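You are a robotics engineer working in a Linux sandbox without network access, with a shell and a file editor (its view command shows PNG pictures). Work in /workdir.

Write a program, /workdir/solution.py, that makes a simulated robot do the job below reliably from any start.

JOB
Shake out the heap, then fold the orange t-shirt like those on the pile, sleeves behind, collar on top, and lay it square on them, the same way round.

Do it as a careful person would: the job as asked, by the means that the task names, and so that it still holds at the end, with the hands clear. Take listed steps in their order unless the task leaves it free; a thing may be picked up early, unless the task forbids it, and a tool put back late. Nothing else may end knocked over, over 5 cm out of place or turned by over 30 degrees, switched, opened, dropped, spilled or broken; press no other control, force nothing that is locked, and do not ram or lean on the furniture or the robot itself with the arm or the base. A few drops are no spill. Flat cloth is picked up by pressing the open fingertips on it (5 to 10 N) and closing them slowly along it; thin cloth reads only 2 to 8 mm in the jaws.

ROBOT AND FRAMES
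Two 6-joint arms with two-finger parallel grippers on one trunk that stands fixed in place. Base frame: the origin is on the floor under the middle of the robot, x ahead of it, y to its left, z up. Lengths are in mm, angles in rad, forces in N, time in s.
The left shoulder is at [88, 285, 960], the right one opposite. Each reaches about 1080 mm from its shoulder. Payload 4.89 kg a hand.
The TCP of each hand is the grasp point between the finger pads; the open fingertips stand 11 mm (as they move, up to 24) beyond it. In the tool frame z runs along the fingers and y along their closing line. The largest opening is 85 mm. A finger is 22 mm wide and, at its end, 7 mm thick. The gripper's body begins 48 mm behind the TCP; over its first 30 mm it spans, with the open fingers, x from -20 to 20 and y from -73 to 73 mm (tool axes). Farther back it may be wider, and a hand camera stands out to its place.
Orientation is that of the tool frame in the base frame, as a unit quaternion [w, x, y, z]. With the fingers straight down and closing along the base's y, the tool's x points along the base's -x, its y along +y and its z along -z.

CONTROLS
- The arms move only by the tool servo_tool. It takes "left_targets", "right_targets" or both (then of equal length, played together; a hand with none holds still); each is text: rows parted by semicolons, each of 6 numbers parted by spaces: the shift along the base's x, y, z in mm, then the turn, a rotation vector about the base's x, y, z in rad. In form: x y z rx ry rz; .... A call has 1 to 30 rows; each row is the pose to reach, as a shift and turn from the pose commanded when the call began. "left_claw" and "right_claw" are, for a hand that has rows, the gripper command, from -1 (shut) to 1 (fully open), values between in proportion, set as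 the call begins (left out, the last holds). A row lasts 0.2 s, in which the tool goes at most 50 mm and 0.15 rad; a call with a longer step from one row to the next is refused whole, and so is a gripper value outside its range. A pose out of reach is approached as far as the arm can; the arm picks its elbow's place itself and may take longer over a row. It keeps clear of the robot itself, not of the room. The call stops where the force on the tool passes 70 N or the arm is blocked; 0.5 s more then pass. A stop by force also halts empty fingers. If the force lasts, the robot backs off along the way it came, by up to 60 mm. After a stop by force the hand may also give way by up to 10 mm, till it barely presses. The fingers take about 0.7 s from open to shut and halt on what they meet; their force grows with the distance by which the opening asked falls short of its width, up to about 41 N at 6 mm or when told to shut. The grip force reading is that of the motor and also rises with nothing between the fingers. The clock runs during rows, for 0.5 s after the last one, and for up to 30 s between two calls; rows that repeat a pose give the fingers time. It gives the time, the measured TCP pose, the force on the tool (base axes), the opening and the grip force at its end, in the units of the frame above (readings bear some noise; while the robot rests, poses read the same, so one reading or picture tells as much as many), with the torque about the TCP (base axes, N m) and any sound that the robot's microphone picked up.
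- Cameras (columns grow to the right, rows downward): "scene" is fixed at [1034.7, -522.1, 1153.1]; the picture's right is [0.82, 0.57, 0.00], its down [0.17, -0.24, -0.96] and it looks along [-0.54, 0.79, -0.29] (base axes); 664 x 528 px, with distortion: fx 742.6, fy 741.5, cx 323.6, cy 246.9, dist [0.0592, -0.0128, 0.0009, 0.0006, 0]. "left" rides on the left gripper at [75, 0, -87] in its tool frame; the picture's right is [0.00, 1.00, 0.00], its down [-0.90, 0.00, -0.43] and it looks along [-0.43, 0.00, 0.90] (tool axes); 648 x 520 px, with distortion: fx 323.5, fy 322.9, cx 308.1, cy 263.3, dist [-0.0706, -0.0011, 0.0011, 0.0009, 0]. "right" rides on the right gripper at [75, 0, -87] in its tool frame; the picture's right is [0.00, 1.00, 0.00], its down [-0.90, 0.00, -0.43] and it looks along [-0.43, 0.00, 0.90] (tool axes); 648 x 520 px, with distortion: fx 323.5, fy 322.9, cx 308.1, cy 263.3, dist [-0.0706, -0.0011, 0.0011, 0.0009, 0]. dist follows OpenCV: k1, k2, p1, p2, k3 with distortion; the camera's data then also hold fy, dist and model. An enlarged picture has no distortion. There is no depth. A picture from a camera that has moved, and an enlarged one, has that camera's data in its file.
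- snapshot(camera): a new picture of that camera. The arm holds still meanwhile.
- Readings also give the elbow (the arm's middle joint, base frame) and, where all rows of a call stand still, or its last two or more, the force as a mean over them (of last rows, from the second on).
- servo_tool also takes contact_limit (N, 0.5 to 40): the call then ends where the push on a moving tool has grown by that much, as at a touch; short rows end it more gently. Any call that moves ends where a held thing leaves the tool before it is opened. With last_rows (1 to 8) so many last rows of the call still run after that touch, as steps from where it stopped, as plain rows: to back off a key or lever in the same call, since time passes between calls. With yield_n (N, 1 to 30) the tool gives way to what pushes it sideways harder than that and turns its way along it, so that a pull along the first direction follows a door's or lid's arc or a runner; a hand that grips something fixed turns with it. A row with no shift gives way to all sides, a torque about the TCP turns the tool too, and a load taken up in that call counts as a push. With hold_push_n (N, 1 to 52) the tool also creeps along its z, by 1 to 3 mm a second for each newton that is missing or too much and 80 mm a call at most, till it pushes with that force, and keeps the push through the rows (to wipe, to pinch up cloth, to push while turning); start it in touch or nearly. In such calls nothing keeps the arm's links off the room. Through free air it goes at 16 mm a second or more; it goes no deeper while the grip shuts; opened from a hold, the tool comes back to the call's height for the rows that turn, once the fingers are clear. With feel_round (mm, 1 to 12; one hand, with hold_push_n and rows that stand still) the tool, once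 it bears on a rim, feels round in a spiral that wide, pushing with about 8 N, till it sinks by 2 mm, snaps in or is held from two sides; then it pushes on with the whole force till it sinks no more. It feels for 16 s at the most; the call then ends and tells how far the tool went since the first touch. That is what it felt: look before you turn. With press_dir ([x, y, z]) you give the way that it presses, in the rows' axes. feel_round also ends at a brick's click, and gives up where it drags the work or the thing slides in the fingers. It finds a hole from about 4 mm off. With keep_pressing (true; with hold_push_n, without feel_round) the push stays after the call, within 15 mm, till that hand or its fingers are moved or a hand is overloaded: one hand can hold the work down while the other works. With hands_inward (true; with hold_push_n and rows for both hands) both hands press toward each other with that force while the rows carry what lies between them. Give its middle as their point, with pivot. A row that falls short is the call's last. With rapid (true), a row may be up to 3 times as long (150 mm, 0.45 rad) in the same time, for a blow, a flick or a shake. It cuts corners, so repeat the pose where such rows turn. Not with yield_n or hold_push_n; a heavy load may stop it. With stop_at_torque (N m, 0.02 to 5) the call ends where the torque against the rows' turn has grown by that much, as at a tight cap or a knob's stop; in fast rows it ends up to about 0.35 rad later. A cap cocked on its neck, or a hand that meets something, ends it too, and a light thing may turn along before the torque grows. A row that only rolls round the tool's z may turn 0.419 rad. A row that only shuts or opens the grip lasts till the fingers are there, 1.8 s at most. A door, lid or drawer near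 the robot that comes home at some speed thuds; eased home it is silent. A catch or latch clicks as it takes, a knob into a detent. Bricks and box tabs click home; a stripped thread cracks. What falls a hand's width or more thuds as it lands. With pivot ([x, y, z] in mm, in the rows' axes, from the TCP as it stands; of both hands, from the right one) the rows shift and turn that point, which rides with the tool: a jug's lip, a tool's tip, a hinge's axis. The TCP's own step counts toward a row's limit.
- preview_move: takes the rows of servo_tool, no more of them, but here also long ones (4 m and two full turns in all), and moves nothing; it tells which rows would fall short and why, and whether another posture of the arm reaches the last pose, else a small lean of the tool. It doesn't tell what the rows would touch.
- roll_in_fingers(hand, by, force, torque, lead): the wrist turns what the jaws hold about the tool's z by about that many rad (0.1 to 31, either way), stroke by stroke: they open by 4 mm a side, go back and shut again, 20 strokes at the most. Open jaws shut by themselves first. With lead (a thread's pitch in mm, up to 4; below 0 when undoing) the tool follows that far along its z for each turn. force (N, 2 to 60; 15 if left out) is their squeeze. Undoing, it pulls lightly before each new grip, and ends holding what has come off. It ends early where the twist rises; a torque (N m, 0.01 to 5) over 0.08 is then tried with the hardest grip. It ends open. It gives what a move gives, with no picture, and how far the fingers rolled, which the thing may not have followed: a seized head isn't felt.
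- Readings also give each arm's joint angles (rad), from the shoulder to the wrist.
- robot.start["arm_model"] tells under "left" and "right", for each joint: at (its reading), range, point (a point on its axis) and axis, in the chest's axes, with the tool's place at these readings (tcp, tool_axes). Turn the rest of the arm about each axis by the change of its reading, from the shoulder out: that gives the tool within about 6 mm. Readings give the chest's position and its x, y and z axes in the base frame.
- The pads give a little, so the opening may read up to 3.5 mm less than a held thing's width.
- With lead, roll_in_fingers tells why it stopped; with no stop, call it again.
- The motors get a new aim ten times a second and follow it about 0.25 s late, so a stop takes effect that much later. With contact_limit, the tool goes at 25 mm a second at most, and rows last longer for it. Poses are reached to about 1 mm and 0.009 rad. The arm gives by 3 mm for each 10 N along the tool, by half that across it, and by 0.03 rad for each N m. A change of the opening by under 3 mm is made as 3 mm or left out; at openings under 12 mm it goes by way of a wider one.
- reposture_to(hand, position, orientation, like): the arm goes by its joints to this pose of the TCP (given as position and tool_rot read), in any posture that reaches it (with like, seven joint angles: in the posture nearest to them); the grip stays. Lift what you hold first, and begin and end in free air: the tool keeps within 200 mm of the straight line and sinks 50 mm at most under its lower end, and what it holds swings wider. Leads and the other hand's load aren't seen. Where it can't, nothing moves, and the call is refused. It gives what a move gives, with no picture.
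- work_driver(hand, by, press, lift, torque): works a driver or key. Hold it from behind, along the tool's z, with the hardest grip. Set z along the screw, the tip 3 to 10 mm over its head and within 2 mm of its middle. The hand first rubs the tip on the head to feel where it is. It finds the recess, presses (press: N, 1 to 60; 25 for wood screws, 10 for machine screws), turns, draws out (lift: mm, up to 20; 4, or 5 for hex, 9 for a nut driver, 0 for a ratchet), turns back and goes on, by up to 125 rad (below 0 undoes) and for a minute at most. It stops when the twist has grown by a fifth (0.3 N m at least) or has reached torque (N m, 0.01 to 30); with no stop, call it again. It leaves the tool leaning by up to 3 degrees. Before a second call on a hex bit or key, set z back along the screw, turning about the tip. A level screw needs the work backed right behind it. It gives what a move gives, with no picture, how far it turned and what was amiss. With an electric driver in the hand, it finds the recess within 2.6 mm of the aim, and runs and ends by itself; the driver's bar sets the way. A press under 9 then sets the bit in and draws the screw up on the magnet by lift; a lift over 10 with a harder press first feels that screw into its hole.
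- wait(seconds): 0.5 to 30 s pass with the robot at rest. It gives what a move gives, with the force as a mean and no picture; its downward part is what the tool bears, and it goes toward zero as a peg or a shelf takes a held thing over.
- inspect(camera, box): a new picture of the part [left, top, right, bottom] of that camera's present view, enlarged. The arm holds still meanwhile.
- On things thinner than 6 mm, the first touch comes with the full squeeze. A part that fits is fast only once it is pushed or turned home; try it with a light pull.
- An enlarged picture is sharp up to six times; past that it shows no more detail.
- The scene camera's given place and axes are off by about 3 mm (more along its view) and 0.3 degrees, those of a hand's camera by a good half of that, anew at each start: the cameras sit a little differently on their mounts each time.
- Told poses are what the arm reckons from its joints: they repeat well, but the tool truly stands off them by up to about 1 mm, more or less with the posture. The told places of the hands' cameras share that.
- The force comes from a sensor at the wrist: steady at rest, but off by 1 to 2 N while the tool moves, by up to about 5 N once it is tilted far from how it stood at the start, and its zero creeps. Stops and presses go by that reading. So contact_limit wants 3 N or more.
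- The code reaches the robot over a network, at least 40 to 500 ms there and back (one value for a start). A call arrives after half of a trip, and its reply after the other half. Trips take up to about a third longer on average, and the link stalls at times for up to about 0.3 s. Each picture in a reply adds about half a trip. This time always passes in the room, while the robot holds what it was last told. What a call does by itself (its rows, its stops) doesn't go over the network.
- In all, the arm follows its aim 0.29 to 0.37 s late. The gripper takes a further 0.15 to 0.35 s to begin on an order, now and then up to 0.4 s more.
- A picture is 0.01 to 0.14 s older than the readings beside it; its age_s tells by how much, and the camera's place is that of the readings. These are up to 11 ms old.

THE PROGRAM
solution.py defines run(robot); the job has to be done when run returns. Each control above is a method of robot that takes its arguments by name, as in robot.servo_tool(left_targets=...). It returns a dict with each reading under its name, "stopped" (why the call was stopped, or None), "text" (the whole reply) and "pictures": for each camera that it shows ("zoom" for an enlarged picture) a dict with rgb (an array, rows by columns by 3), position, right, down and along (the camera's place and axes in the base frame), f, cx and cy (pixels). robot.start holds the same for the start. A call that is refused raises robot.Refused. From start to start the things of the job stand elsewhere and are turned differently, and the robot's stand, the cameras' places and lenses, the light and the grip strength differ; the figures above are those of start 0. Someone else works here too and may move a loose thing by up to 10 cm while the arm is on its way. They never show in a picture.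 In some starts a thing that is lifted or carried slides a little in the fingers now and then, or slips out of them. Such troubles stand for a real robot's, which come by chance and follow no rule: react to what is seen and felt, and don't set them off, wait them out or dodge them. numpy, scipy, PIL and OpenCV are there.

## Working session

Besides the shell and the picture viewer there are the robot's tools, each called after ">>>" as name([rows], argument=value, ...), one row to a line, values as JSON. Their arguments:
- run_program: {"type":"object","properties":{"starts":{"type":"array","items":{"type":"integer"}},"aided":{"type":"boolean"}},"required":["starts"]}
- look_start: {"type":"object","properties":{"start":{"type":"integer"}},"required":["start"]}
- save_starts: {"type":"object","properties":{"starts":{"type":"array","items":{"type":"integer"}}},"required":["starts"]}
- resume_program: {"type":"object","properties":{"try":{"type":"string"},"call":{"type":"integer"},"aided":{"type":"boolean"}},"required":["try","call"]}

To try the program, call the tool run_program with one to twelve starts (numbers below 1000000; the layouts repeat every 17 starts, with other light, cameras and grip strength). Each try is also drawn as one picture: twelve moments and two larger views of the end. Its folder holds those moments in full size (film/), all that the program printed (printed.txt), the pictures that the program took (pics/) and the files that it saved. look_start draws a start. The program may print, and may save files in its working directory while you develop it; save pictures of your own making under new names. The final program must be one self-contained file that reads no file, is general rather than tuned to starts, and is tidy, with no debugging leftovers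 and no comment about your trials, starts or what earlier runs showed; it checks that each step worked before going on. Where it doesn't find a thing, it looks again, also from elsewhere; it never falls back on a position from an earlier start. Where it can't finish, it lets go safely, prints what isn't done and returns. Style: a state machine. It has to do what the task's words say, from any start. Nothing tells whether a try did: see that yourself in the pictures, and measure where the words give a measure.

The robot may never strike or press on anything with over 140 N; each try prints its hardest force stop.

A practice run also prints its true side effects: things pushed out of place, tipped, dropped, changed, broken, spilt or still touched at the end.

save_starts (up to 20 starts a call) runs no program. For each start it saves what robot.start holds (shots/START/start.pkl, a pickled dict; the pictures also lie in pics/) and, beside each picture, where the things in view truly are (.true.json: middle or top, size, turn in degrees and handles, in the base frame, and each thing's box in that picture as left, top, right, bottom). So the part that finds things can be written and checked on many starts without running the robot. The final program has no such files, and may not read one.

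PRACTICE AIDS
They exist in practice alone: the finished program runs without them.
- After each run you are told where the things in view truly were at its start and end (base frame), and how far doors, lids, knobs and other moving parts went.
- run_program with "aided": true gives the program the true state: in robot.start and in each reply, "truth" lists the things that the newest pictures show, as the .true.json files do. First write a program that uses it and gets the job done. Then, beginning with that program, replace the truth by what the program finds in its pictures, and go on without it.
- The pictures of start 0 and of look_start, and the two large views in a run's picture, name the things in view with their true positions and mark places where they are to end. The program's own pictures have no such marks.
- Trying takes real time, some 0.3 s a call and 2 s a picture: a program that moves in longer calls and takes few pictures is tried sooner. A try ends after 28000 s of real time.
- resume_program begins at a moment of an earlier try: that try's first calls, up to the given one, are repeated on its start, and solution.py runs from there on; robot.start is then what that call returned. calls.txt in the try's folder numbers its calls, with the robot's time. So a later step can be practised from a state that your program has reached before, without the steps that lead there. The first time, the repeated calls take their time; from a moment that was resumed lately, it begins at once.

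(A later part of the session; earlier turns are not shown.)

```bash
cd /workdir; cat src/c_arms.py; cat src/hook.py
```

```text
# ---------------------------------------------------------------- the arms

# A pose is [x, y, z, yaw, lean_x, lean_y]. With yaw and lean zero the fingers point down and
# close along y; lean is the way the fingertips swing out, its length the angle from the plumb.
ARM_BASE = {"left": np.array([60.0, 420.0, 960.0]), "right": np.array([60.0, -420.0, 960.0])}
FINGERS_DOWN = Rotation.from_quat([0, 1, 0, 0])
CAMERA_IN_TOOL = np.array([75.0, 0.0, -87.0])
OPEN, SHUT = 85.0, 0.0
FINGER_WIDTH = 22.0


def pose(xy, z, yaw=0.0, lean=(0.0, 0.0)):
    return np.array([xy[0], xy[1], z, yaw, lean[0], lean[1]], float)


def shifted(q, xy=(0.0, 0.0), dz=0.0):
    return q + pose(xy, dz)


def rotation(q):
    return Rotation.from_rotvec([q[5], -q[4], 0]) * Rotation.from_rotvec([0, 0, q[3]]) * FINGERS_DOWN


def finger_length(opening):
    """How far the fingertips stand beyond the TCP."""
    return math.sqrt(57 ** 2 - (opening / 2 - 6) ** 2) - 33


def behind(tips, opening=SHUT, gap=0.0):
    """The TCP pose that puts the fingertips at a pose, or a gap short of it."""
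    return tips - np.r_[rotation(tips).apply([0, 0, finger_length(opening) + gap]), 0, 0, 0]


def outward(hand, xy):
    return unit(np.asarray(xy[:2]) - ARM_BASE[hand][:2])


def spare_reach(hand, q):
    """How much farther the upper arm and forearm could stretch at a TCP pose."""
    tool = rotation(q).apply([0, 0, 1])
    wrist = q[:3] - 242 * tool - ARM_BASE[hand]
    if norm(wrist[:2]) < 200:
        return -1.0
    plane = heading(angle_of(wrist) + SIDE[hand] * math.asin(134 / norm(wrist[:2])))
    joint = wrist - 100 * unit(np.cross(tool, [*perp(plane), 0]))
    return 817 - math.hypot(joint[:2] @ plane, joint[2])


def within_reach(hand, q):
    """A TCP pose, leaned outward as far as the reach needs."""
    for lean in np.arange(0, 1.6, 0.02):
        leaned = q + pose((0, 0), 0, 0, lean * outward(hand, q))
        if spare_reach(hand, leaned) > 4:
            return leaned
    raise Trouble(f"a place is out of the {hand} hand's reach")


def pinch_pose(hand, xy, z, closing, near_yaw=None):
    """A fingertip pose that closes about along a line and leans only square to it, or None."""
    bearing = angle_of(outward(hand, xy))
    near_yaw = bearing if near_yaw is None else near_yaw
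    wanted = near_yaw + wrap(2 * (angle_of(closing) - np.pi / 2 - near_yaw)) / 2
    for give in np.linspace(0, 1, 6):
        yaw = wanted + give * wrap(2 * (bearing - wanted)) / 2
        way = heading(yaw) * np.sign(math.cos(yaw - bearing))
        for lean in np.arange(0, 0.25 + 0.4 * give, 0.02):
            tips = pose(xy, z, yaw, lean * way)
            if spare_reach(hand, behind(tips, 30)) > 8:
                return tips
    return None


def together(*stages):
    """Turn a series of {hand: pose} into {hand: series of poses}."""
    return {hand: [stage[hand] for stage in stages] for hand in stages[0]}


class Arms:
    """Moves both hands through poses and keeps track of which of them hold cloth."""

    def __init__(self, robot):
        self.robot = robot
        self.reading = robot.start
        self.holding = []

    def position(self, hand):
        return np.array(self.reading[hand + "_position"], float)

    def orientation(self, hand):
        return Rotation.from_quat(np.roll(self.reading[hand + "_tool_rot"], -1))

    def at(self, hand):
        """The hand's pose; the joints tell which whole turn of the yaw it is in."""
        turned = self.orientation(hand)
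        tool = turned.apply([0, 0, 1])
        lean = unit(tool[:2]) * math.acos(np.clip(-tool[2], -1, 1))
        yaw = angle_of((Rotation.from_rotvec([-lean[1], lean[0], 0]) * turned).apply([-1, 0, 0]))
        joints = self.reading[hand + "_joint angles"]
        rough = SIDE[hand] * (joints[6] - joints[0])
        return np.r_[self.position(hand), rough + wrap(yaw - rough), lean]

    def play(self, paths, opening=None, **options):
        """Send rows of poses. Returns whether a touch that was asked for ended them."""
        for first in range(0, max(map(len, paths.values())), 30):
            call = dict(options)
            for hand, path in paths.items():
                start, back = self.position(hand), self.orientation(hand).inv()
                rows = [np.r_[q[:3] - start, (rotation(q) * back).as_rotvec()] for q in path[first:first + 30]]
                call[hand + "_targets"] = ";".join(" ".join(f"{v:.4f}" for v in row) for row in rows)
                if opening is not None and hand not in self.holding:
                    call[hand + "_claw"] = 2 * opening / OPEN - 1
            try:
                self.reading = self.robot.servo_tool(**call)
            except self.robot.Refused as refusal:
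                raise Trouble(f"a move was refused: {refusal}") from refusal
            self.check_hold()
            stopped = self.reading["stopped"]
            if stopped and "contact_limit" in options and "blocked" not in stopped:
                return True
            if stopped and "left the tool" not in stopped:
                raise Trouble(stopped)
            if "hold_push_n" not in options:
                for hand, path in paths.items():
                    if norm(self.position(hand) - path[first:first + 30][-1][:3]) > 15:
                        raise Trouble(f"the {hand} hand fell short of its pose")
        return False

    def go(self, goals, step=45.0, rest=0, **options):
        """Move in straight lines through {hand: pose or list of poses}, the hands in step."""
        stops = {hand: [self.at(hand)] + [within_reach(hand, q) for q in np.atleast_2d(goal)]
                 for hand, goal in goals.items()}
        paths = {hand: [] for hand in goals}
        for k in range(1, max(map(len, stops.values()))):
            legs = {hand: (q[min(k - 1, len(q) - 1)], q[min(k, len(q) - 1)]) for hand, q in stops.items()}
            count = max(max(norm((b - a)[:3]) / step, math.hypot(abs(b[3] - a[3]), norm((b - a)[4:])) / 0.12)
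                        for a, b in legs.values())
            for hand, (a, b) in legs.items():
                paths[hand] += list(np.linspace(a, b, max(math.ceil(count), 1) + 1)[1:])
        return self.play({hand: path + path[-1:] * rest for hand, path in paths.items()}, **options)

    def stay(self, hands, rows, **options):
        self.play({hand: [self.at(hand)] * rows for hand in hands}, **options)

    def width(self, hand):
        return self.reading[hand + "_grip_width"]

    def gripping(self, hand):
        return 0.6 < self.width(hand) < 25

    def check_hold(self):
        held, self.holding = self.holding, [hand for hand in self.holding if self.gripping(hand)]
        if held != self.holding:
            raise Trouble("the shirt slipped out of the fingers")

    def pinch(self, tips, opening, above=70):
        """Press the open fingertips on the cloth at {hand: pose} and close them along it."""
        self.go({hand: [shifted(behind(q, opening), dz=above), behind(q, opening, 8)] for hand, q in tips.items()},
                opening=opening)
        self.stay(tips, 3, hold_push_n=7)
        self.grip(list(tips), hold_push_n=7)

    def grip(self, hands, **options):
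        self.stay(hands, 1, opening=SHUT, **options)
        if not all(self.gripping(hand) for hand in hands):
            self.let_go(hands)
            raise Missed("the fingers closed on nothing")
        self.holding += hands

    def let_go(self, hands, opening=40, sweep=(0.0, 0.0), rise=0.0):
        """Open the fingers, draw them off the cloth along sweep and rise, and lift them."""
        self.holding = [hand for hand in self.holding if hand not in hands]
        here = {hand: self.at(hand) for hand in hands}
        way = [(np.multiply(sweep, share), dz) for share, dz in [(0, 0)] * 3 + [(0.28, rise), (1, rise), (1, 70)]]
        self.go({hand: [shifted(q, *move) for move in way] for hand, q in here.items()}, step=30, opening=opening)

    def shake(self, drop):
        here = {hand: self.at(hand) for hand in self.holding}
        self.play({hand: ([shifted(q, dz=-drop)] * 2 + [q] * 2) * 2 for hand, q in here.items()}, rapid=True)

    def feel(self, hand, start, way):
        """Move the open fingers from a pose along a way till they touch. Returns how far they went."""
        self.go({hand: [shifted(start, dz=50), start]}, opening=OPEN)
        if not self.go({hand: start + np.r_[way, 0, 0, 0]}, contact_limit=3):
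            self.lift(hand)
            raise Missed("the fingers found nothing to touch")
        return float((self.position(hand) - start[:3]) @ unit(way))

    def touch(self, hand, tips, margin):
        """Lower the open fingers onto a surface within a margin of a pose. Returns its height."""
        return tips[2] + margin - self.feel(hand, shifted(behind(tips, OPEN), dz=margin), (0, 0, -2 * margin))

    def slide(self, hand, push, *moves):
        """Press on what the fingers touch and take it along, by (shift, turn) from where it is."""
        pressing = {"hold_push_n": push, "press_dir": [0, 0, -1]}
        for _ in range(4):
            self.stay([hand], 3, **pressing)
            if self.reading[hand + "_contact_force"][2] > 0.8 * push - 2:
                break
        self.go({hand: [self.at(hand) + pose(shift, 0, turn) for shift, turn in moves]}, step=20, **pressing)
        self.lift(hand)

    def lift(self, hand):
        self.go({hand: shifted(self.at(hand), dz=70)})

    def picture(self, hand, box=None):
        if box is None:
            return self.robot.snapshot(camera=hand)["pictures"][hand]
        return self.robot.inspect(camera=hand, box=box)["pictures"]["zoom"]




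# ================= development hook =================
import time as _time, pickle as _pickle, os as _os, traceback as _tb
_LOG=[]; _N=[0]; _T0=_time.time(); _PLAN=[None]; _DRAW=[]; _STATE=['']; _K=[0]
def log(*a):
    if not _LOG: _LOG.append(open('log.txt','w'))
    __import__('builtins').print(*a,file=_LOG[0],flush=True)
def print(*a): log('PRINT',*a)
def I(v): return np.round(v).astype(int).tolist()
def _flush():
    p=_PLAN[0]; _PLAN[0]=None
    if p is None or p.state=='survey' and not _DRAW: _DRAW.clear(); return
    im=p.rgb.copy(); txt=[]
    for kind,d in _DRAW:
        if kind=='poly': cv2.polylines(im,[np.round(to_cells(d)*8).astype(np.int32)],True,(255,255,0),1,cv2.LINE_AA,3)
        elif kind=='pt': cv2.circle(im,tuple(int(v) for v in to_cells(d[:2])),3,(0,80,255),-1)
        else: txt.append(d)
    c,r=p.focus
    c0,r0=np.maximum(to_cells(np.array(c)-r).astype(int),0); n=int(r)
    im=im[r0:r0+n,c0:c0+n][::-1,::-1]; im=cv2.resize(im,(360,360),interpolation=cv2.INTER_CUBIC)
    for k,t in enumerate([f'{p.n} {p.state}']+txt[-2:]): cv2.putText(im,t,(3,354-14*k),0,0.42,(255,255,255),1,cv2.LINE_AA)
    _K[0]+=1; cv2.imwrite('v%03d_%s.png'%(p.n,p.state),im[:,:,::-1]); _DRAW.clear()
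_plan_init=Plan.__init__
def _pi(self,picture,height):
    _plan_init(self,picture,height); _flush(); self.n=_N[0]; self.state=_STATE[0]; c=picture['position']
    self.focus=((c[0]+255,c[1]+20),330) if 'dist' not in picture or not np.any(picture['dist']) else (((800,c[1]),400) if self.state=='survey' else ((c[0]+100,c[1]),220) if c[2]<1030 else (c[:2],190))
    _PLAN[0]=self
Plan.__init__=_pi
_inside=[0]; _fp=find_pattern
def _note(f):
    t='m%.2f c%.2f o%d a%d %s'%(f.match,f.cover,f.outside,math.degrees(f.angle),I(f.origin)); log('   fit',t); _DRAW.extend([('poly',f.polygon),('txt',t)])
def find_pattern(*a):
    _inside[0]=1; f=_fp(*a); _inside[0]=0; _note(f); return f
_fit_init=Fit.__init__
def _fi(self,*a):
    _fit_init(self,*a)
    if not _inside[0]: _note(self)
Fit.__init__=_fi
_box_init=Box.__init__
def _bi(self,*a):
    _box_init(self,*a); t='%s %s a%.1f out%d'%(I(self.origin),I(self.size),math.degrees(self.angle),self.sticks_out); log('   box',t)
    _DRAW[:]=[('poly',self.polygon),('txt',t)]
Box.__init__=_bi
_pinch=Arms.pinch
def _p(self,tips,*a,**k):
    _DRAW.extend(('pt',q) for q in tips.values()); _flush(); return _pinch(self,tips,*a,**k)
Arms.pinch=_p
class _Spy:
    def __init__(s,r): s.r=r; s.start=r.start; s.Refused=r.Refused; s.arms=None
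    def __getattr__(s,name):
        def call(**kw):
            r=getattr(s.r,name)(**kw); _N[0]+=1
            if 'left_position' in r and s.arms:
                s.arms.reading=r; a=s.arms
                log(_N[0],'r%.0f t%.0f'%(_time.time()-_T0,r['time_s']),(r.get('stopped') or '')[17:80],
                    *['%s%s y%.2f l%.2f F%s w%s'%(h[0].upper(),I(a.position(h)),a.at(h)[3],norm(a.at(h)[4:]),I(r[h+'_contact_force']),r[h+'_grip_width']) for h in HANDS if h+'_targets' in kw])
                extra=[l for l in r['text'].split('\n') if l and not l.startswith(('left','right','chest','time_s','stopped'))]
                if extra: log('   text',' | '.join(extra)[:300])
            elif r.get('truth'):
                for t in r['truth']:
                    if 'orange' in t['name']: log('   truth',{k:(I(t[k]) if k!='lies_open' else t[k]) for k in t if k in('centre','yaw','top_z','own_corners','neck','lies_open')})
            return r
        return call
def _pack(v):
    if isinstance(v,(Frame,Pattern)): return {'__c':type(v).__name__,**{k:_pack(x) for k,x in v.__dict__.items()}}
    return v
def _unpack(v):
    if isinstance(v,dict) and '__c' in v:
        o=object.__new__(globals()[v['__c']]); o.__dict__.update({k:_unpack(x) for k,x in v.items() if k!='__c' and not(k=='polygon' and v['__c']=='Box')}); return o
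    return v
_attempt=Job.attempt
def _a(self,state):
    n=state.__name__; log('== %s (after call %d)'%(n,_N[0]),'table %.1f top %.1f'%(self.table,self.pile_top),self.folds or '')
    _pickle.dump((n,self.arms.holding,{k:_pack(v) for k,v in self.__dict__.items() if k!='arms'}),open('state_%d_%s.pkl'%(_N[0],n),'wb'))
    if self.visits[n]>STOP.get(n,99) or self.arms.reading['time_s']>LIMIT: _flush(); raise SystemError('stop at '+n)
    _STATE[0]=n
    return _attempt(self,state)
Job.attempt=_a
STOP={}; LIMIT=1e9; RESUME=None; EXTRA=None
def run(robot):
    spy=_Spy(robot); job=Job(spy); spy.arms=job.arms; state=None
    try:
        if RESUME:
            n,job.arms.holding,d=_pickle.load(open(RESUME,'rb')); job.__dict__.update({k:_unpack(v) for k,v in d.items()})
            _N[0]=int(_os.path.basename(RESUME).split('_')[1]); job.visits[n]-=1; state=getattr(job,n)
            if 'left_position' not in robot.start: job.arms.reading=spy.wait(seconds=0.5)
        if EXTRA: state=EXTRA(job,state)
        if state or not EXTRA: job.run(state)
    except SystemError as e: log(e)
    except Exception: log(_tb.format_exc()); __import__('builtins').print('CRASH')
    _flush()
```

```bash
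cd /workdir; sed -n 1,420p src/d_job.py
```

```text
class Span:
    """Two hands that hold one edge of the cloth and move as one."""

    def __init__(self, arms):
        left, right = (arms.at(hand)[:2] for hand in HANDS)
        self.middle = (left + right) / 2
        self.gap = norm(left - right)
        self.angle = angle_of(left - right) - np.pi / 2
        self.yaws = {hand: arms.at(hand)[3] - self.angle for hand in HANDS}

    def poses(self, middle, z, angle, lean=0.0, wider=0.0):
        """Both TCP poses, with the fingertips about a middle and at height z."""
        frame = Frame(middle, angle)
        return {hand: behind(pose(frame.xy((0, SIDE[hand] * (self.gap + wider) / 2)), z,
                                  angle + self.yaws[hand], lean * frame.ahead)) for hand in HANDS}


# The held edge's progress and height in a fold, as shares of its whole way. The flap hangs
# about plumb from it: on a lower path it drags the shirt along, on a steeper one it pleats.
ARCH_UP = [(0.08, 0.14), (0.3, 0.36), (0.48, 0.48), (0.58, 0.45)]
ARCH_DOWN = [(0.97, 0.06), (1.0, 0.0)]


def drape(length, t):
    """Reach and height of the held edge of cloth that lies flat at t = 0 and hangs at t = pi / 2."""
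    return length * abs(math.cos(t)) ** 1.48, length * math.sin(t) ** 1.48


# ---------------------------------------------------------------- the job

TABLE_HEIGHT, PILE_HEIGHT = 730.0, 42.0      # first guesses; both are felt before they matter
BENCH_VIEW = [90, 0, 530, 353]               # the part of a hand's picture that is clear of the fingers
SPACING = 68.0                               # how far from its middle each hand grips the folded shirt
ALL_LAYERS = 4.8                             # the least opening with the whole fold in the jaws
PINCH_LEAN = 0.0
FLAT = Pattern()
FOLDED = Pattern({1: 89, -1: 89}, 220)
MOST_VISITS = 24


def find_mat(plans):
    """The x of the mat's near edge and the y of its right and left ends, or None."""
    mat, seen = (np.any([getattr(plan, name) for plan in plans], axis=0) for name in ("mat", "seen"))
    columns = np.flatnonzero(mat.sum(axis=0) > 40)
    rows = mat.argmax(axis=0)[columns]
    edged = seen[np.maximum(rows - 8, 0), columns]
    if edged.sum() < 150:
        return None
    near = np.percentile(rows[edged], 35)
    columns = columns[rows < near + 40]
    (x, right), (_, left) = to_xy([(columns.min(), near), (columns.max(), near)])
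    return x, right, left


def find_folded(plan):
    """The fit of the folded shirt that shows its print, or None."""
    fits = [find_pattern(FOLDED, outline) for outline in outlines(plan.cloth, 25000) if plan.shows_print(outline)]
    fits = [fit for fit in fits if fit.match > 0.3 and fit.cover > 0.8 and plan.shows_print(fit.polygon)]
    return max(fits, key=lambda fit: fit.match, default=None)


class Job:
    """The states of the job. Each is a method that returns the next state, or None at the end."""

    def __init__(self, robot):
        self.arms = Arms(robot)
        self.visits = Counter()
        self.table = TABLE_HEIGHT
        self.pile_top = TABLE_HEIGHT + PILE_HEIGHT
        self.mat_end = None       # y of the mat's left end
        self.bench = None         # the place of work, from the middle of its near edge
        self.pile = None          # the pile as last seen
        self.home = None          # where the pile belongs, while it is away from there
        self.where = None         # where the shirt was last seen or put
        self.shirt = None         # its last Fit or Box
        self.folds = {}           # the side folds made so far
        self.grips = {}           # the fingertip poses for the next pinch
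        self.on_pile = False      # whether it was laid on the pile
        self.spreads = 0          # how often it was spread since it was last shaken out
        self.left_to_do = "the shirt is not shaken out, folded or laid on the pile"

    def run(self, state=None):
        state = state or self.survey
        try:
            while state:
                self.visits[state.__name__] += 1
                if self.visits[state.__name__] > MOST_VISITS:
                    raise GiveUp(f"too many attempts at '{state.__name__}'")
                state = self.attempt(state)
            print("Done: the shirt lies folded on the pile.")
        except GiveUp as reason:
            self.stand_down()
            print(f"Not done: {self.left_to_do} ({reason}).")

    def attempt(self, state):
        try:
            return state()
        except Missed as miss:
            print(f"{state.__name__}: {miss}")
            return state
        except Trouble as trouble:
            print(f"{state.__name__}: {trouble}")
            return self.recover

    # ------------------------------------------------------------ looking

    def parked(self, hand):
        return pose(self.bench.xy((-30, 380 * SIDE[hand])), self.table + 220, self.bench.angle)

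    def park(self, *hands):
        self.arms.go({hand: self.parked(hand) for hand in hands}, opening=OPEN)

    def look_at_bench(self, hand="right", across=-20):
        """The plan of the bench and the shirt's outline in it."""
        view = pose(self.bench.xy((50, across)), self.table + 470, self.bench.angle, 0.13 * self.bench.ahead)
        goals = {hand: view}
        if not self.arms.holding:
            goals[OTHER[hand]] = self.parked(OTHER[hand])
        self.arms.go(goals, opening=OPEN)
        plan = Plan(self.arms.picture(hand, BENCH_VIEW), self.table + 4)
        return plan, plan.outline_at(self.where, without=filled(self.pile.polygon, 25))

    def look_down(self, hand, point, surface):
        """The plan of a surface from a camera plumb over a point."""
        for lean in np.arange(0, 1.0, 0.03):
            view = pose(point, surface + 410, -SIDE[hand] * np.pi / 2, (lean, 0.27 * SIDE[hand]))
            view[:3] -= rotation(view).apply(CAMERA_IN_TOOL)
            if spare_reach(hand, view) > 8:
                break
        self.arms.go({hand: view, OTHER[hand]: self.parked(OTHER[hand])}, rest=1, opening=OPEN)
        return Plan(self.arms.picture(hand), surface)

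    def look_at_pile(self):
        """Measure the pile from above, following it if it is not where it was."""
        point = self.pile.origin
        for aside in ((0, 0), (0, -100), (-100, 0), (0, 60)):
            plan = self.look_down("left", point + aside, self.pile_top - 12)
            fit = find_folded(plan)
            if fit is None:
                continue
            outline = outlines(plan.cloth & filled(fit.polygon, 40))[0]
            box = Box(outline, fit.angle)
            if box.own(plan.printed(fit.polygon).mean(axis=0))[0] > 0:
                box = Box(outline, fit.angle + np.pi)
            if norm(box.origin - point - aside) < 45:
                return box
            point = box.origin
        raise Trouble("the pile is not in sight")

    # ------------------------------------------------------------ finding things

    def survey(self):
        """Find the mat, the pile and the shirt, and choose the place of work."""
        pictures = []
        for x, lean in ((640, 0.13), (600, -0.35), (680, 0.45)):
            self.arms.go({hand: pose((x, 180 + 200 * SIDE[hand]), self.table + 470, 0, (lean, 0)) for hand in HANDS},
                         rest=1, opening=OPEN)
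            pictures += [self.arms.picture(hand) for hand in HANDS]
            plans = [Plan(picture, self.table) for picture in pictures]
            mat = find_mat(plans)
            piles = [fit for fit in (find_folded(Plan(picture, self.pile_top - 20)) for picture in pictures) if fit]
            if mat is None or not piles:
                continue
            pile = max(piles, key=lambda fit: fit.match)
            heaps = [outline for plan in plans for outline in outlines(plan.cloth & ~filled(pile.polygon, 60), 12000)]
            if heaps:
                break
        else:
            raise GiveUp("the mat, the pile or the shirt is not in sight")
        near, right, self.mat_end = mat
        self.where = np.mean([centroid(outline) for outline in heaps], axis=0)
        self.pile = Frame(centroid(pile.polygon), pile.angle)
        self.bench = Frame((near, max(min(0, pile.polygon[:, 1].min() - 300), right + 250)), 0)
        return self.measure

    def measure(self):
        """Feel the heights of the pile and the table, and take the pile's size."""
        self.pile = self.look_at_pile()
        self.pile_top = self.arms.touch("left", self.pressing_pose(self.pile_top), 25)
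        self.pile = self.look_at_pile()
        spot = self.bench.xy((60, -200))
        self.table = self.arms.touch("right", pose(spot, self.table), 25)
        self.arms.lift("right")
        return self.find_end

    def pressing_pose(self, z):
        """On the pile, with the arm kept back from the table's end."""
        back = np.clip(self.pile.origin[1] + 155 - self.mat_end, 0, 45)
        return pose(self.pile.origin - (0, back), z, self.pile.angle - np.pi / 2)

    # ------------------------------------------------------------ shaking out

    def find_end(self):
        """Choose the end of the heap that lies farthest out, on the side away from the pile."""
        for _ in range(3):
            hand = "left" if self.where[1] > -80 else "right"
            plan = self.look_down(hand, self.where, self.table + 10)
            outline = plan.outline_at(self.where, without=filled(self.pile.polygon, 25))
            if outline is None:
                return self.survey
            was, self.where = self.where, centroid(outline)
            if norm(self.where - was) < 50:
                break
        ends = outline[np.argsort(-distances(outline, self.where) - 0.15 * distances(outline, self.pile.origin))][::8]
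        for end in ends:
            inward = unit(outline[distances(outline, end) < 50].mean(axis=0) - end)
            point = end + 32 * inward
            if self.bench.own(point)[0] < 10 or depth_in(self.pile.polygon, point) > -45:
                continue
            for hand in HANDS:
                tips = pinch_pose(hand, point, self.table, inward)
                if tips is not None:
                    self.grips = {hand: tips}
                    return self.pick_up
        raise GiveUp("the shirt lies out of reach")

    def pick_up(self):
        (hand,) = self.grips
        self.park(OTHER[hand])
        try:
            self.arms.pinch(self.grips, 40, above=140)
        except Missed:
            return self.find_end
        return self.shake_out

    def shake_out(self):
        """Let the shirt hang from one hand, shake it, and trail it along the bench."""
        (hand,) = self.arms.holding
        side, here = SIDE[hand], self.arms.at(hand)

        def over(across, height, yaw, lean=(0, 0)):
            return pose(self.bench.xy((130, side * across)), self.table + height, self.bench.angle - side * yaw, lean)

        aside = shifted(self.parked(OTHER[hand]), self.bench.xy((-60, -100 * side)) - self.bench.origin, 50)
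        self.arms.go({hand: [pose(here[:2], max(here[2], self.table + 220), here[3]), over(60, 570, 0.4)],
                      OTHER[hand]: aside}, opening=OPEN)
        self.arms.shake(80)
        self.arms.go({hand: over(-280, 550, 0.5, (0.4, -0.5 * side))}, rest=2)
        self.arms.go({hand: [over(-250, 410, 0.5), over(0, 170, 0.4), over(235, 45, 0.3)]}, step=40)
        self.where, self.spreads = self.bench.xy((130, 0)), 0
        return self.draw_out

    def draw_out(self):
        """Take the trailing corner too, pull the shirt taut between the hands and lay it out."""
        (holder,) = self.arms.holding
        hand = OTHER[holder]
        _, outline = self.look_at_bench(hand, 120 * SIDE[hand])
        if outline is None:
            raise Trouble("the trailing corner is not in sight")
        end = outline[np.argmax(distances(outline, self.arms.position(holder)[:2]))]
        inward = unit(outline[distances(outline, end) < 50].mean(axis=0) - end)
        tips = pinch_pose(hand, end + 20 * inward, self.table, perp(inward))
        if tips is None:
            raise Trouble("the trailing corner is out of reach")
        self.arms.pinch({hand: tips}, 40, above=90)
        span = self.stretch(290)
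        if span.gap < 370:
            self.arms.let_go([holder])
            return self.shake_out
        self.lay(span, 290, 355, 35)
        return self.judge

    def stretch(self, hanging):
        """Lift what both hands hold over the bench and move them apart till it is taut."""
        span, middle, angle = Span(self.arms), self.bench.xy((150, 0)), self.bench.angle
        z = self.table + hanging + 36
        self.arms.go(together(span.poses(0.7 * span.middle + 0.3 * middle, self.table + 146, span.angle),
                              span.poses(middle, z, angle)), step=40)
        for _ in range(4):
            if self.arms.go(Span(self.arms).poses(middle, z, angle, wider=70), contact_limit=3):
                break
        span = Span(self.arms)
        span.gap -= 6
        return span

    def lay(self, span, hanging, start, end):
        """Lower hanging cloth while drawing it from one depth on the bench to another."""
        def at(depth, height):
            return span.poses(self.bench.xy((depth, 0)), self.table + height, self.bench.angle)

        way = np.sign(end - start)
        self.arms.go(at(start, hanging + 36), step=40, rest=2)
        self.arms.go(together(at(start + 20 * way, hanging - 34), at(end - 30 * way, 39), at(end, 14)), step=35)
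        self.arms.let_go(HANDS)
        self.where = self.bench.xy((170, 0))

    def judge(self):
        """See how the shirt lies and choose what it needs next."""
        plan, outline = self.look_at_bench()
        if outline is None:
            return self.survey
        self.where, self.folds = centroid(outline), {}
        self.shirt = fit = find_pattern(FLAT, outline)
        if fit.match < 0.27 or fit.cover < 0.5 or fit.outside > 3000:
            return self.find_end
        back_up = not plan.shows_print(outline)
        if back_up and self.lies_flat(fit):
            self.left_to_do = "the shirt is not folded or laid on the pile"
            return self.fold_side
        # Each hand needs the half of the shirt that lies on its side once the shirt is face down.
        sides = {hand: SIDE[hand] * (1 if back_up else -1) for hand in HANDS}
        self.grips = self.sleeve_grips(fit, sides)
        if self.grips and self.spreads < (3 if self.sleeves_open(fit) else 1):
            return self.spread
        self.grips = self.corner_grip(fit, sides)
        return self.pick_up if self.grips else self.find_end

    def sleeve_grips(self, fit, sides):
        """Pinches on the tops of both sleeves, if the shoulders lie open and the hands need not cross."""
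        if max(fit.agrees_at(on_shoulder_line(70 * side), 70) for side in (1, -1)) < 0.6:
            return None
        edges = {hand: fit.edge_near(on_shoulder_line(165 * sides[hand]), 8) for hand in HANDS}
        if unit(edges["left"][0] - edges["right"][0]) @ self.bench.left < 0.4:
            return None
        grips = {hand: pinch_pose(hand, point, self.table, normal, self.bench.angle - 0.8 * SIDE[hand])
                 for hand, (point, normal) in edges.items()}
        return grips if all(tips is not None for tips in grips.values()) else None

    def corner_grip(self, fit, sides):
        """A pinch on a corner of the hem, if one lies open."""
        seen = {hand: fit.agrees_at(HEM_CORNER * [1, sides[hand]]) for hand in HANDS}
        for hand in sorted(HANDS, key=seen.get, reverse=True):
            point, normal = fit.edge_near(HEM_CORNER * [1, sides[hand]], 18)
            tips = pinch_pose(hand, point, self.table, perp(normal))
            if seen[hand] > 0.4 and tips is not None:
                return {hand: tips}
        return None

    @staticmethod
    def sleeves_open(fit):
        return min(fit.sleeve_share(side) for side in (1, -1)) > 0.85

    def lies_flat(self, fit):
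        hem = self.bench.own(fit.xy((-SHIRT_LENGTH, 0)))
        placed = abs(wrap(fit.angle - self.bench.angle)) < 0.15 and 0 < hem[0] < 75 and abs(hem[1]) < 60
        sharp = all(fit.agrees_at(HEM_CORNER * [1, side], 70) > 0.7
                    and depth_in(fit.outline, fit.xy(fit.hem_corner(side))) > -9.5 for side in (1, -1))
        return placed and sharp and fit.match > 0.68 and fit.cover > 0.94 and self.sleeves_open(fit)

    def spread(self):
        """Hold the shirt by both sleeves, shake it and lay it face down, collar away."""
        try:
            self.arms.pinch(self.grips, 30, above=90)
        except Missed:
            return self.judge
        self.spreads += 1
        span = self.stretch(390)
        self.arms.shake(110)
        self.lay(span, 390, -30, 372)
        return self.judge

    # ------------------------------------------------------------ folding

    def look_at_folds(self):
        """Follow the shirt through its side folds; one that went wrong shows in the outline."""
        _, outline = self.look_at_bench()
        if outline is None:
            raise Trouble("the shirt is not in sight")
        self.shirt = fit = Fit(Pattern(self.folds), outline, self.shirt)
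        if fit.match < 0.55 or fit.cover < 0.9 or fit.outside > 2500:
            raise Trouble("the shirt is not folded neatly")
        own = fit.own(outline)
        for side in self.folds:
            edge = (side * own[:, 1] > 40) & (own[:, 0] < -60) & (own[:, 0] > 30 - SHIRT_LENGTH)
            self.folds[side] = float(np.median(side * own[edge, 1]))
        return fit, own

    def fold_side(self):
        """Fold one side with its sleeve onto the back."""
        fit, own = self.look_at_folds()
        side = -1 if 1 in self.folds else 1
        half = self.pile.width / 2 - 1
        line = half + np.clip(half - self.folds.get(-side, half), -8, 8)
        far, near = HANDS if side == 1 else HANDS[::-1]
        tip = own[np.argmax(own @ unit((0.3, side)))]
        points = {far: inside(fit.outline, fit.xy(tip - (12, 14 * side)), 12),
                  near: inside(fit.outline, fit.xy(fit.hem_corner(side) + (25, -8 * side)), 8)}
        tips = {far: pose(points[far], self.table, fit.angle, 0.3 * fit.ahead),
                near: pose(points[near], self.table, fit.angle, 0.4 * fit.ahead)}
        self.arms.pinch(tips, 26)
        paths = {}
        for hand, lands in ((far, 16), (near, 10)):
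            way = 2 * (side * fit.own(points[hand])[1] - line - 1.5)
            paths[hand] = [behind(shifted(tips[hand], -side * fit.left * way * share, lands * share + way * height))
                           for share, height in ARCH_UP + ARCH_DOWN]
        self.arms.go(paths, step=25)
        self.arms.let_go(HANDS, 30)
        self.arms.go({far: shifted(self.arms.at(far), 260 * side * fit.left, 60),
                      near: shifted(self.arms.at(near), -60 * side * fit.left - 30 * fit.ahead)})
        self.folds[side] = line
        return self.fold_hem if len(self.folds) == 2 else self.fold_side

    def fold_hem(self):
        """Draw the shirt nearer by its hem and lay the hem over onto the shoulders."""
        fit, own = self.look_at_folds()

        def middle(along):
            across = own[np.abs(own[:, 0] - along) < 20, 1]
            return (np.median(across[across > 30]) + np.median(across[across < -30])) / 2

        hem = np.median(own[(np.abs(own[:, 1]) < 75) & (own[:, 0] < -300), 0])
        grip = fit.xy((hem + 12, middle(hem + 35)))
        strip = Frame(grip, angle_of(fit.xy((-70, middle(-70))) - grip))
        self.arms.pinch({hand: pose(strip.xy((0, SPACING * SIDE[hand])), self.table, strip.angle - SIDE[hand] * np.pi / 2)
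                         for hand in HANDS}, 40)
        span = Span(self.arms)
        start = strip.xy((-max(self.bench.own(fit.origin)[0] - 290, 30), 0))
        self.arms.go(together(span.poses(strip.xy((-15, 0)), self.table + 15, strip.angle),
                              span.poses(start, self.table + 15, strip.angle)), step=30)

        def swing(end, part):
            return together(*(span.poses(start + (end - start) * share, self.table + 15 + 8 * share + norm(end - start) * height,
                                         angle_of(end - start)) for share, height in part))

        short = np.clip(2 * self.pile.length + hem + 12, 14, 22)
        strip = Frame(start, strip.angle)
        self.arms.go(swing(strip.xy((-hem - 24 - short, 0)), ARCH_UP), step=35, rest=1)
        collar = self.find_collar(strip, -hem - 24)
        away = unit(collar - start)
        self.arms.go(swing(collar - short * away, ARCH_DOWN), step=35)
```

```bash
cd /workdir; sed -n 420,640p src/d_job.py; cat tmp/sum.sh tmp/rep.sh tmp/off.py; cat tmp/ex8.py
```

```text
        self.arms.go(swing(collar - short * away, ARCH_DOWN), step=35)
        self.arms.let_go(HANDS, 30, sweep=35 * away)
        self.where = collar - away * self.pile.length / 2
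        self.left_to_do = "the shirt is not laid on the pile"
        return self.turn_shirt

    def find_collar(self, strip, along):
        """The middle of the collar end, which each hand sees past its fingers on its own side."""
        ends = []
        for hand in HANDS:
            outline = Plan(self.arms.picture(hand), self.table + 6).outline_at(strip.xy((along - 60, 0)))
            own = strip.own(outline if outline is not None else np.zeros((0, 2))) * [1, SIDE[hand]]
            own = own[(np.abs(own[:, 0] - along + 30) < 80) & (own[:, 1] > 0) & (own[:, 1] < 130)]
            tip = own[:, 0].max(initial=0)
            edge = own[(own[:, 0] < tip - 45) & (own[:, 0] > tip - 90) & (own[:, 1] > 55), 1]
            if len(edge) < 8 or abs(tip - along) > 45:
                raise Trouble("the shoulders are not in sight")
            ends.append((tip, SIDE[hand] * np.median(edge)))
        print("collar", round(along), np.round(ends).tolist())  #DEV
        return strip.xy(np.mean(ends, axis=0))

    def look_at_packet(self):
        """Measure the folded shirt from above."""
        for _ in range(3):
            plan = self.look_down("right", self.where, self.table + 15)
            outline = plan.outline_at(self.where, without=filled(self.pile.polygon, 20))
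            if outline is None:
                break
            was, self.shirt = self.where, Box(outline, self.shirt.angle)
            self.where = self.shirt.origin
            if norm(self.where - was) < 45:
                return self.shirt
        raise Trouble("the shirt is not in sight")

    def turn_shirt(self):
        """Slide the folded shirt round on the table, till its fold points away."""
        box = self.look_at_packet()
        if np.abs(box.size - self.pile.size + (8, 0)).max() > 20 or box.sticks_out > 12:
            raise Trouble("the shirt is not folded neatly")
        place = self.bench.xy((130, -105))
        turn = wrap(self.bench.angle + np.pi - box.angle)
        if abs(turn) < 0.2 and norm(place - box.origin) < 30:
            return self.fetch_pile
        self.arms.touch("right", pose(box.origin, self.table + 22, self.bench.angle - turn / 2), 24)
        self.arms.slide("right", 3, (place - box.origin, 1.02 * turn))
        self.where, self.shirt = place, Frame(place, box.angle + turn)
        return self.turn_shirt

    # ------------------------------------------------------------ stacking

    def move_pile(self, place, top):
        """Slide the pile to a place. Returns the height at which its top was felt."""
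        shift = place - self.pile.origin
        top = self.arms.touch("left", self.pressing_pose(top), 32)
        self.arms.slide("left", 14, (shift + 9 * unit(shift), 0))
        self.pile.origin = place
        return top

    def fetch_pile(self):
        """Slide the pile to where both hands reach over it."""
        self.pile = self.look_at_pile()
        place = self.bench.xy((150, 160))
        if norm(self.pile.origin - place) < 30:
            return self.take_up
        if self.home is None:
            self.home = self.pile.origin
        self.move_pile(place, self.pile_top)
        return self.fetch_pile

    def take_up(self):
        """Pinch the fold at both its corners, through all the layers."""
        box = self.look_at_packet()
        for depth in (16, 22, 26):
            self.arms.pinch({hand: pose(box.xy((depth - box.length / 2, -SPACING * SIDE[hand])), self.table + 4,
                                        wrap(box.angle + np.pi) - SIDE[hand] * np.pi / 2, PINCH_LEAN * box.ahead) for hand in HANDS},
                            2 * depth + 18)
            if min(self.arms.width(hand) for hand in HANDS) > ALL_LAYERS:
                return self.stack
            self.arms.let_go(HANDS, 50)
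        raise Trouble("the fingers do not get the whole fold")

    def stack(self):
        """Lift the shirt till it hangs, lay it chest up on the pile, collar first, and draw it into place."""
        span, pile, box = Span(self.arms), self.pile, self.shirt
        length, away = box.length - 16, span.angle
        top = self.pile_top + length + 45
        rise = [span.poses(box.xy((box.length / 2 - drape(length, t)[0] - 25 * t, 0)), self.table + 20 + drape(length, t)[1],
                           away, 0, 3 * t) for t in np.linspace(0, np.pi / 2, 6)[1:]]
        hanging = box.xy((box.length / 2 - 45, 0))
        self.arms.go(together(*rise, span.poses(hanging, top, away, 0, 5)), step=30)
        self.arms.go(span.poses(hanging, top, away, 0, 20), step=3, contact_limit=3)
        span = Span(self.arms)
        self.on_pile = True

        def over_pile(along, height):
            return span.poses(pile.xy((along, 0)), self.pile_top + height, pile.angle, 0.5, -3)

        beyond = pile.length / 2 + 35
        self.arms.go(over_pile(beyond, length + 45), step=30, rest=3)
        self.arms.go(together(*(over_pile(beyond - drape(length, t)[0], 19 + drape(length, t)[1] - 9 * t)
                                for t in np.linspace(1.45, 0, 8)), over_pile(29 - pile.length / 2, 18)), step=25)
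        self.arms.let_go(HANDS, 30, sweep=-40 * pile.ahead, rise=8)
        return self.check_stack

    def check_stack(self):
        """See that the shirt lies square on the pile with its print up, here and back in the pile's place."""
        plan = self.look_down("left", self.pile.origin, self.pile_top + 10)
        outline = plan.outline_at(self.pile.origin)
        if outline is None or not plan.shows_print(outline):
            raise Trouble("the shirt does not lie chest up on the pile")
        box = Box(outline, self.pile.angle)
        along, across = box.own(plan.printed(outline).mean(axis=0))
        print("print at", round(along), round(across))  #DEV
        if np.abs(box.size - self.pile.size).max() > 22 or box.sticks_out > 13 or abs(across) > 18 or not -66 < along < -22:
            raise Trouble("the shirt does not lie neatly on the pile")
        self.pile.origin = box.origin
        self.left_to_do = "the pile is not back in its place"
        if self.home is not None and norm(box.origin - self.home) > 20:
            return self.return_stack
        self.park(*HANDS)
        return None

    def return_stack(self):
        """Slide the pile, with the shirt on it, back to where it stood."""
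        if self.move_pile(self.home, self.pile_top + 22) < self.pile_top + 4:
            raise Trouble("the pile has not grown")
        return self.check_stack

    # ------------------------------------------------------------ after trouble

    def recover(self):
        """Keep the shirt in one hand if it is still held, and start again from how things lie."""
        arms = self.arms
        self.left_to_do = "the shirt is not folded or laid on the pile"
        if len(arms.holding) == 2:
            arms.let_go(["right"])
        pile_in_use = self.on_pile or self.home is not None
        if arms.holding:
            return self.put_aside if pile_in_use else self.shake_out
        arms.let_go(HANDS, OPEN)
        if pile_in_use:
            return self.clear_pile
        return self.judge if self.visits["find_end"] else self.survey

    def clear_pile(self):
        """Take off what lies on or against the pile, then slide the pile back to its place."""
        plan = self.look_down("left", self.pile.origin, self.pile_top - 12)
        outline = plan.outline_at(self.pile.origin)
        if outline is None:
            raise GiveUp("the pile is not in sight")
        end = min(outline, key=lambda point: depth_in(self.pile.polygon, point))
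        inward = unit(self.pile.origin - end)
        if depth_in(self.pile.polygon, end) < -70:
            tips = pinch_pose("left", end + 25 * inward, self.table, perp(inward))
        elif self.on_pile:
            tips = pose(self.pile.origin, self.pile_top + 20, self.pile.angle - np.pi / 2)
        else:
            self.pile = self.look_at_pile()
            if self.home is None or norm(self.pile.origin - self.home) < 20:
                self.home = None
                return self.find_end
            self.move_pile(self.home, self.pile_top)
            return self.clear_pile
        if tips is None:
            raise GiveUp("the shirt lies out of reach")
        self.on_pile = False
        self.arms.pinch({"left": tips}, 50, above=120)
        return self.put_aside

    def put_aside(self):
        """Lift the shirt clear of the pile and lay it down beside it."""
        (hand,) = self.arms.holding
        here, self.where = self.arms.at(hand), self.bench.xy((150, -170))
        aside = shifted(self.parked(OTHER[hand]), (-60, -100 * SIDE[hand]), 50)
        self.arms.go({hand: [pose(here[:2], self.table + 560, here[3]), pose(self.where, self.table + 560),
                             pose(self.where, self.table + 110)], OTHER[hand]: aside}, opening=OPEN)
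        self.arms.let_go([hand], OPEN)
        self.on_pile = False
        return self.clear_pile

    def stand_down(self):
        """Put down what is held, give the pile its place back and lift the hands clear."""
        for step in (self.put_down, self.put_pile_back, lambda: self.park(*HANDS)):
            try:
                step()
            except Trouble as trouble:
                print(f"stand_down: {trouble}")

    def put_down(self):
        if len(self.arms.holding) == 2:
            self.arms.let_go(["right"])
        if self.arms.holding:
            self.put_aside()
        self.arms.let_go(HANDS, OPEN)

    def put_pile_back(self):
        if self.home is not None and norm(self.pile.origin - self.home) > 20:
            self.move_pile(self.home, self.pile_top + 15)


def run(robot):
    Job(robot).run()
#!/bin/bash
# sum.sh NNN : compact log + key pictures
cd /workdir; date; fs=""
for d in runs/$1_*; do echo -n "${d#runs/}: "; grep -e '^==' -e PRINT -e box -e Error -e 'stop at' $d/log.txt | sed 's/ (after call \([0-9]*\)).*//; s/^== //; s/   box \[[^]]*\] /b/; s/PRINT //' | tr '\n' '|' | sed 's/^survey|measure|b[^|]*|\(b[^|]*\)|find_end/\1/; s/pick_up|shake_out|draw_out|judge/PSDJ/g; s/spread|judge/S/g'; grep '^[0-9]' $d/log.txt | tail -1 | cut -d' ' -f3
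for p in "fold_hem head" "turn_shirt tail" "take_up tail" "fetch_pile tail" "check_stack tail"; do set -- $1 $p; f=$(ls $d/v*$2.png 2>/dev/null| $3 -1); fs="$fs ${f:-tmp/blank.png}"; done; done
python3 tmp/show.py 10 200 $fs
#!/bin/bash
# rep.sh run-glob [lines]
cd /workdir; date; for d in runs/$1; do echo "#### $d"; sed 's/(.* hand): the force on the tool changed by as much as was a[s]*/TOUCH/' $d/log.txt | grep -v "${3:-^zzz}" | cut -c1-170 | tail -${2:-100}; done
python3 tmp/show.py 6 320 "runs/$1/v*.png"
import sys,json,glob,math,cv2,numpy as np
sys.path.insert(0,'/workdir')
exec(''.join(open(f'/workdir/src/{f}.py').read() for f in('a_geometry','b_vision','c_arms','d_job')))
def I(v): return np.round(v).astype(int).tolist()
def pic(path):
    d=json.load(open(path[:-4]+'.json')); d['rgb']=cv2.imread(path)[:,:,::-1].copy(); return d
def EXTRA(self,state):
    arms=self.arms
    if arms.robot.start['pictures']['scene']['position'][0]<1300: return self.survey
    for x,lean in ((640,0.13),(600,-0.35),(600,-0.75)):
        arms.go({hand: pose((x, 180 + 200 * SIDE[hand]), self.table + 470, 0, (lean, 0)) for hand in HANDS}, rest=1, opening=OPEN)
        for hand in HANDS: arms.picture(hand)
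    arms.picture('scene')
    self.survey(); log('bench',self.bench.origin,self.mat_end)
    self.bench=Frame((445,265),0.17)
    self.pile=self.look_at_pile()
    self.pile_top = self.arms.touch("left", self.pressing_pose(self.pile_top), 25)
    self.pile=self.look_at_pile(); home=self.pile.origin
    for place in ((440,655),(505,310),home):
        self.move_pile(np.array(place,float),self.pile_top); arms.picture('scene')
        self.pile=self.look_at_pile()
```

```bash
cd /workdir; ls runs/045_start3 runs/045_start3/pics runs/045_start6/pics shots/3 shots/3/pics; cat tmp/pole.py; cat tmp/big.py; cat tmp/show.py; cat runs/045_start3/log.txt | cut -c1-150 | head -70
```

```text
runs/045_start3:
calls.txt
film
film.png
log.txt
pics
printed.txt
solution.py
v013_.png
v016_.png
v018_.png
v022_.png
v031_.png
v040_.png
v049_.png

runs/045_start3/pics:
000_left.json
000_left.png
000_right.json
000_right.png
000_scene.json
000_scene.png
002_left.json
002_left.png
003_right.json
003_right.png
005_left.json
005_left.png
007_right.json
007_right.png
009_left.json
009_left.png
010_right.json
010_right.png
011_scene.json
011_scene.png
013_left.json
013_left.png
014_right.json
014_right.png
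017_left.json
017_left.png
018_right.json
018_right.png
021_left.json
021_left.png
026_left.json
026_left.png
036_scene.json
036_scene.png
038_left.json
038_left.png
048_scene.json
048_scene.png
050_left.json
050_left.png
059_scene.json
059_scene.png
061_left.json
061_left.png

runs/045_start6/pics:
000_left.json
000_left.png
000_right.json
000_right.png
000_scene.json
000_scene.png
002_left.json
002_left.png
003_right.json
003_right.png
006_left.json
006_left.png
007_right.json
007_right.png
009_left.json
009_left.png
010_right.json
010_right.png
011_scene.json
011_scene.png
013_left.json
013_left.png
014_right.json
014_right.png
017_left.json
017_left.png
018_right.json
018_right.png
021_left.json
021_left.png
026_left.json
026_left.png
034_scene.json
034_scene.png
036_left.json
036_left.png
046_scene.json
046_scene.png
048_left.json
048_left.png
057_scene.json
057_scene.png
059_left.json
059_left.png

shots/3:
pics
start.pkl

shots/3/pics:
000_left.json
000_left.png
000_left.true.json
000_right.json
000_right.png
000_right.true.json
000_scene.json
000_scene.png
000_scene.true.json
import pickle,sys
src=''.join(open('src/%s.py'%n).read() for n in ('a_geometry','b_vision','c_arms','d_job')); exec(src)
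ims=[]
for k in (3,6):
    s=pickle.load(open('shots/%d/start.pkl'%k,'rb'))
    row=[]
    for h in (730,900):
      for cam in ('left','right','scene'):
        p=s['pictures'][cam]
        x=np.arange(100,1200,2.5); y=np.arange(-100,1000,2.5)
        g=np.stack(np.meshgrid(x,y,[h],indexing='ij'),-1)[:,:,0]
        u,v=(a.astype(np.float32) for a in project(p,g)); im=cv2.remap(p['rgb'],u,v,cv2.INTER_LINEAR)[::-1,::-1].copy()
        for t in range(100,1200,100):
            r=int((1197.5-t)/2.5); cv2.line(im,(0,r),(8,r),(255,255,0)); cv2.putText(im,str(t),(10,r),0,0.35,(255,255,0))
        for t in range(0,1000,100):
            c=int((997.5-t)/2.5); cv2.line(im,(c,432),(c,440),(255,255,0)); cv2.putText(im,str(t),(c-10,428),0,0.35,(255,255,0))
        cv2.circle(im,(int((997.5-185)/2.5),int((1197.5-275)/2.5)),6,(255,0,0))
        if h==730 or cam=='left': row.append(im)
    ims.append(np.hstack(row))
cv2.imwrite('tmp/a.png',np.vstack(ims)[:,:,::-1])
import sys; exec(open('/workdir/tmp/off.py').read())
import re,os
def pics_of(d):
    return sorted(glob.glob(d+'/pics/*.png'))
def plan_crop(path,c,z,r=150,s=3):
    p=pic(path); xs=c[0]+r-np.arange(2*r*s)/s; ys=c[1]+r-np.arange(2*r*s)/s
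    g=np.stack(np.meshgrid(xs,ys,[z],indexing='ij'),-1)[:,:,0]
    u,v=(a.astype(np.float32) for a in project(p,g))
    return cv2.remap(p['rgb'],u,v,cv2.INTER_CUBIC)[:,:,::-1]
import sys,cv2,numpy as np,glob
# usage: show.py cols width files...
cols=int(sys.argv[1]); W=int(sys.argv[2]); ims=[]
for f in sys.argv[3:]:
    rot=f.startswith('r:'); f=f[2:] if rot else f
    for g in sorted(glob.glob(f)):
        a=cv2.imread(g)
        if rot: a=a[::-1,::-1].copy()
        a=cv2.resize(a,(W,int(W*a.shape[0]/a.shape[1])),interpolation=cv2.INTER_AREA)
        cv2.putText(a,g.replace('runs/','').replace('pics/','').replace('.png','').replace('start','s'),(3,14),0,0.45,(0,255,255),1); ims.append(a)
H=max(a.shape[0] for a in ims); ims=[np.pad(a,((0,H-a.shape[0]),(0,0),(0,0))) for a in ims]
while len(ims)%cols: ims.append(np.zeros_like(ims[0]))
cv2.imwrite('tmp/a.png',np.vstack([np.hstack(ims[i:i+cols]) for i in range(0,len(ims),cols)]))
1 r1 t2  L[640, 380, 1200] y-0.00 l0.13 F[0, 0, 0] w85.3 R[640, -20, 1200] y-0.00 l0.13 F[0, 0, 0] w85.3
4 r5 t5  L[599, 380, 1200] y0.00 l0.35 F[0, 0, 1] w85.3 R[600, -20, 1200] y0.00 l0.35 F[0, 0, 0] w85.3
7 r10 t7  L[600, 380, 1200] y0.00 l0.75 F[-1, 1, 1] w85.3 R[600, -19, 1200] y-0.00 l0.54 F[0, 0, 0] w85.3
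11 r15 t11  L[640, 380, 1200] y-0.00 l0.13 F[0, 0, 0] w85.3 R[639, -20, 1200] y0.00 l0.13 F[1, 0, 0] w85.3
   fit m0.73 c0.93 o0 a90 [556, 390]
   fit m0.85 c0.99 o48 a90 [555, 391]
14 r19 t14  L[600, 380, 1200] y0.00 l0.35 F[1, 0, 0] w85.3 R[600, -20, 1200] y0.00 l0.35 F[0, 0, 1] w85.3
   fit m0.73 c0.93 o0 a90 [556, 390]
   fit m0.85 c0.99 o48 a90 [555, 391]
   fit m0.84 c0.99 o16 a90 [552, 390]
   fit m0.87 c0.99 o0 a89 [556, 389]
bench [336. 346.] 574.0
17 r25 t19  L[556, 223, 1066] y-1.57 l0.28 F[1, 0, -1] w85.3 R[479, -115, 950] y0.17 l0.00 F[1, 0, 1] w85.3
   fit m0.90 c0.98 o0 a90 [554, 390]
   box [553, 277] [218, 178] a90.3 out4
19 r29 t24  L[553, 277, 808] y0.01 l0.00 F[0, 0, 0] w85.3
20 r32 t26 (left hand): the force on the tool changed by as much as was as L[553, 277, 782] y0.01 l0.00 F[0, 0, 0] w85.3
21 r36 t30  L[552, 229, 1066] y-1.57 l0.27 F[0, 0, -1] w85.3 R[479, -115, 950] y0.17 l0.00 F[0, 0, 0] w85.3
   fit m0.90 c0.98 o0 a89 [555, 390]
   box [554, 277] [221, 180] a90.4 out4
23 r41 t34  L[554, 277, 814] y0.00 l0.00 F[0, 0, 1] w85.3
24 r44 t36 (left hand): the force on the tool changed by as much as was as L[554, 277, 782] y0.00 l0.00 F[0, 0, -1] w85.3
25 r46 t38  L[554, 277, 777] y0.00 l0.00 F[-2, 0, 9] w85.5
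26 r48 t39  L[554, 277, 776] y0.00 l0.00 F[-3, 0, 12] w85.5
27 r62 t44  L[439, 662, 776] y0.00 l0.01 F[2, -7, 14] w86.3
28 r64 t46  L[438, 663, 841] y0.00 l0.00 F[0, 0, 0] w85.3
30 r69 t50  L[440, 606, 1065] y-1.57 l0.27 F[0, -1, -1] w85.3 R[479, -115, 950] y0.17 l0.00 F[0, 0, 0] w85.3
   fit m0.90 c0.98 o0 a89 [441, 770]
   box [440, 657] [219, 179] a89.7 out4
32 r73 t54  L[439, 612, 815] y-0.00 l0.00 F[0, 0, 0] w85.3
33 r76 t57 (left hand): the force on the tool changed by as much as was as L[439, 612, 782] y-0.00 l0.00 F[0, 0, 0] w85.3
34 r78 t58  L[439, 612, 778] y-0.00 l0.00 F[-2, 0, 7] w85.3
35 r81 t60  L[439, 612, 776] y-0.00 l0.00 F[-2, -1, 13] w85.5
36 r88 t64  L[507, 258, 775] y-0.00 l0.02 F[0, 6, 14] w86.3
37 r90 t65 (left hand): the held thing left the tool; the commanded pose i L[506, 256, 838] y-0.00 l0.00 F[0, 0, 0] w85.3
39 r96 t70  L[505, 261, 1065] y-1.57 l0.27 F[0, 0, -1] w85.3 R[480, -114, 950] y0.17 l0.00 F[0, 0, 0] w85.3
   fit m0.87 c0.98 o16 a89 [508, 422]
   box [507, 311] [226, 178] a90.0 out3
41 r101 t74  L[507, 312, 814] y0.00 l0.00 F[0, 0, 0] w85.3
42 r104 t76 (left hand): the force on the tool changed by as much as was as L[507, 311, 782] y0.00 l0.00 F[0, 0, -1] w85.3
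43 r106 t78  L[507, 311, 777] y0.00 l0.00 F[-2, 0, 8] w85.5
44 r109 t79  L[507, 311, 776] y0.00 l0.00 F[-3, 0, 12] w85.5
45 r113 t81  L[562, 274, 776] y0.00 l0.00 F[-6, 4, 15] w85.5
46 r114 t82  L[562, 272, 841] y0.00 l0.00 F[0, 0, -1] w85.3
48 r118 t86  L[554, 229, 1065] y-1.58 l0.27 F[0, 0, -2] w85.3 R[480, -115, 950] y0.17 l0.00 F[0, 0, 0] w85.3
   fit m0.88 c0.98 o0 a89 [562, 387]
   box [561, 275] [226, 178] a90.1 out2
```

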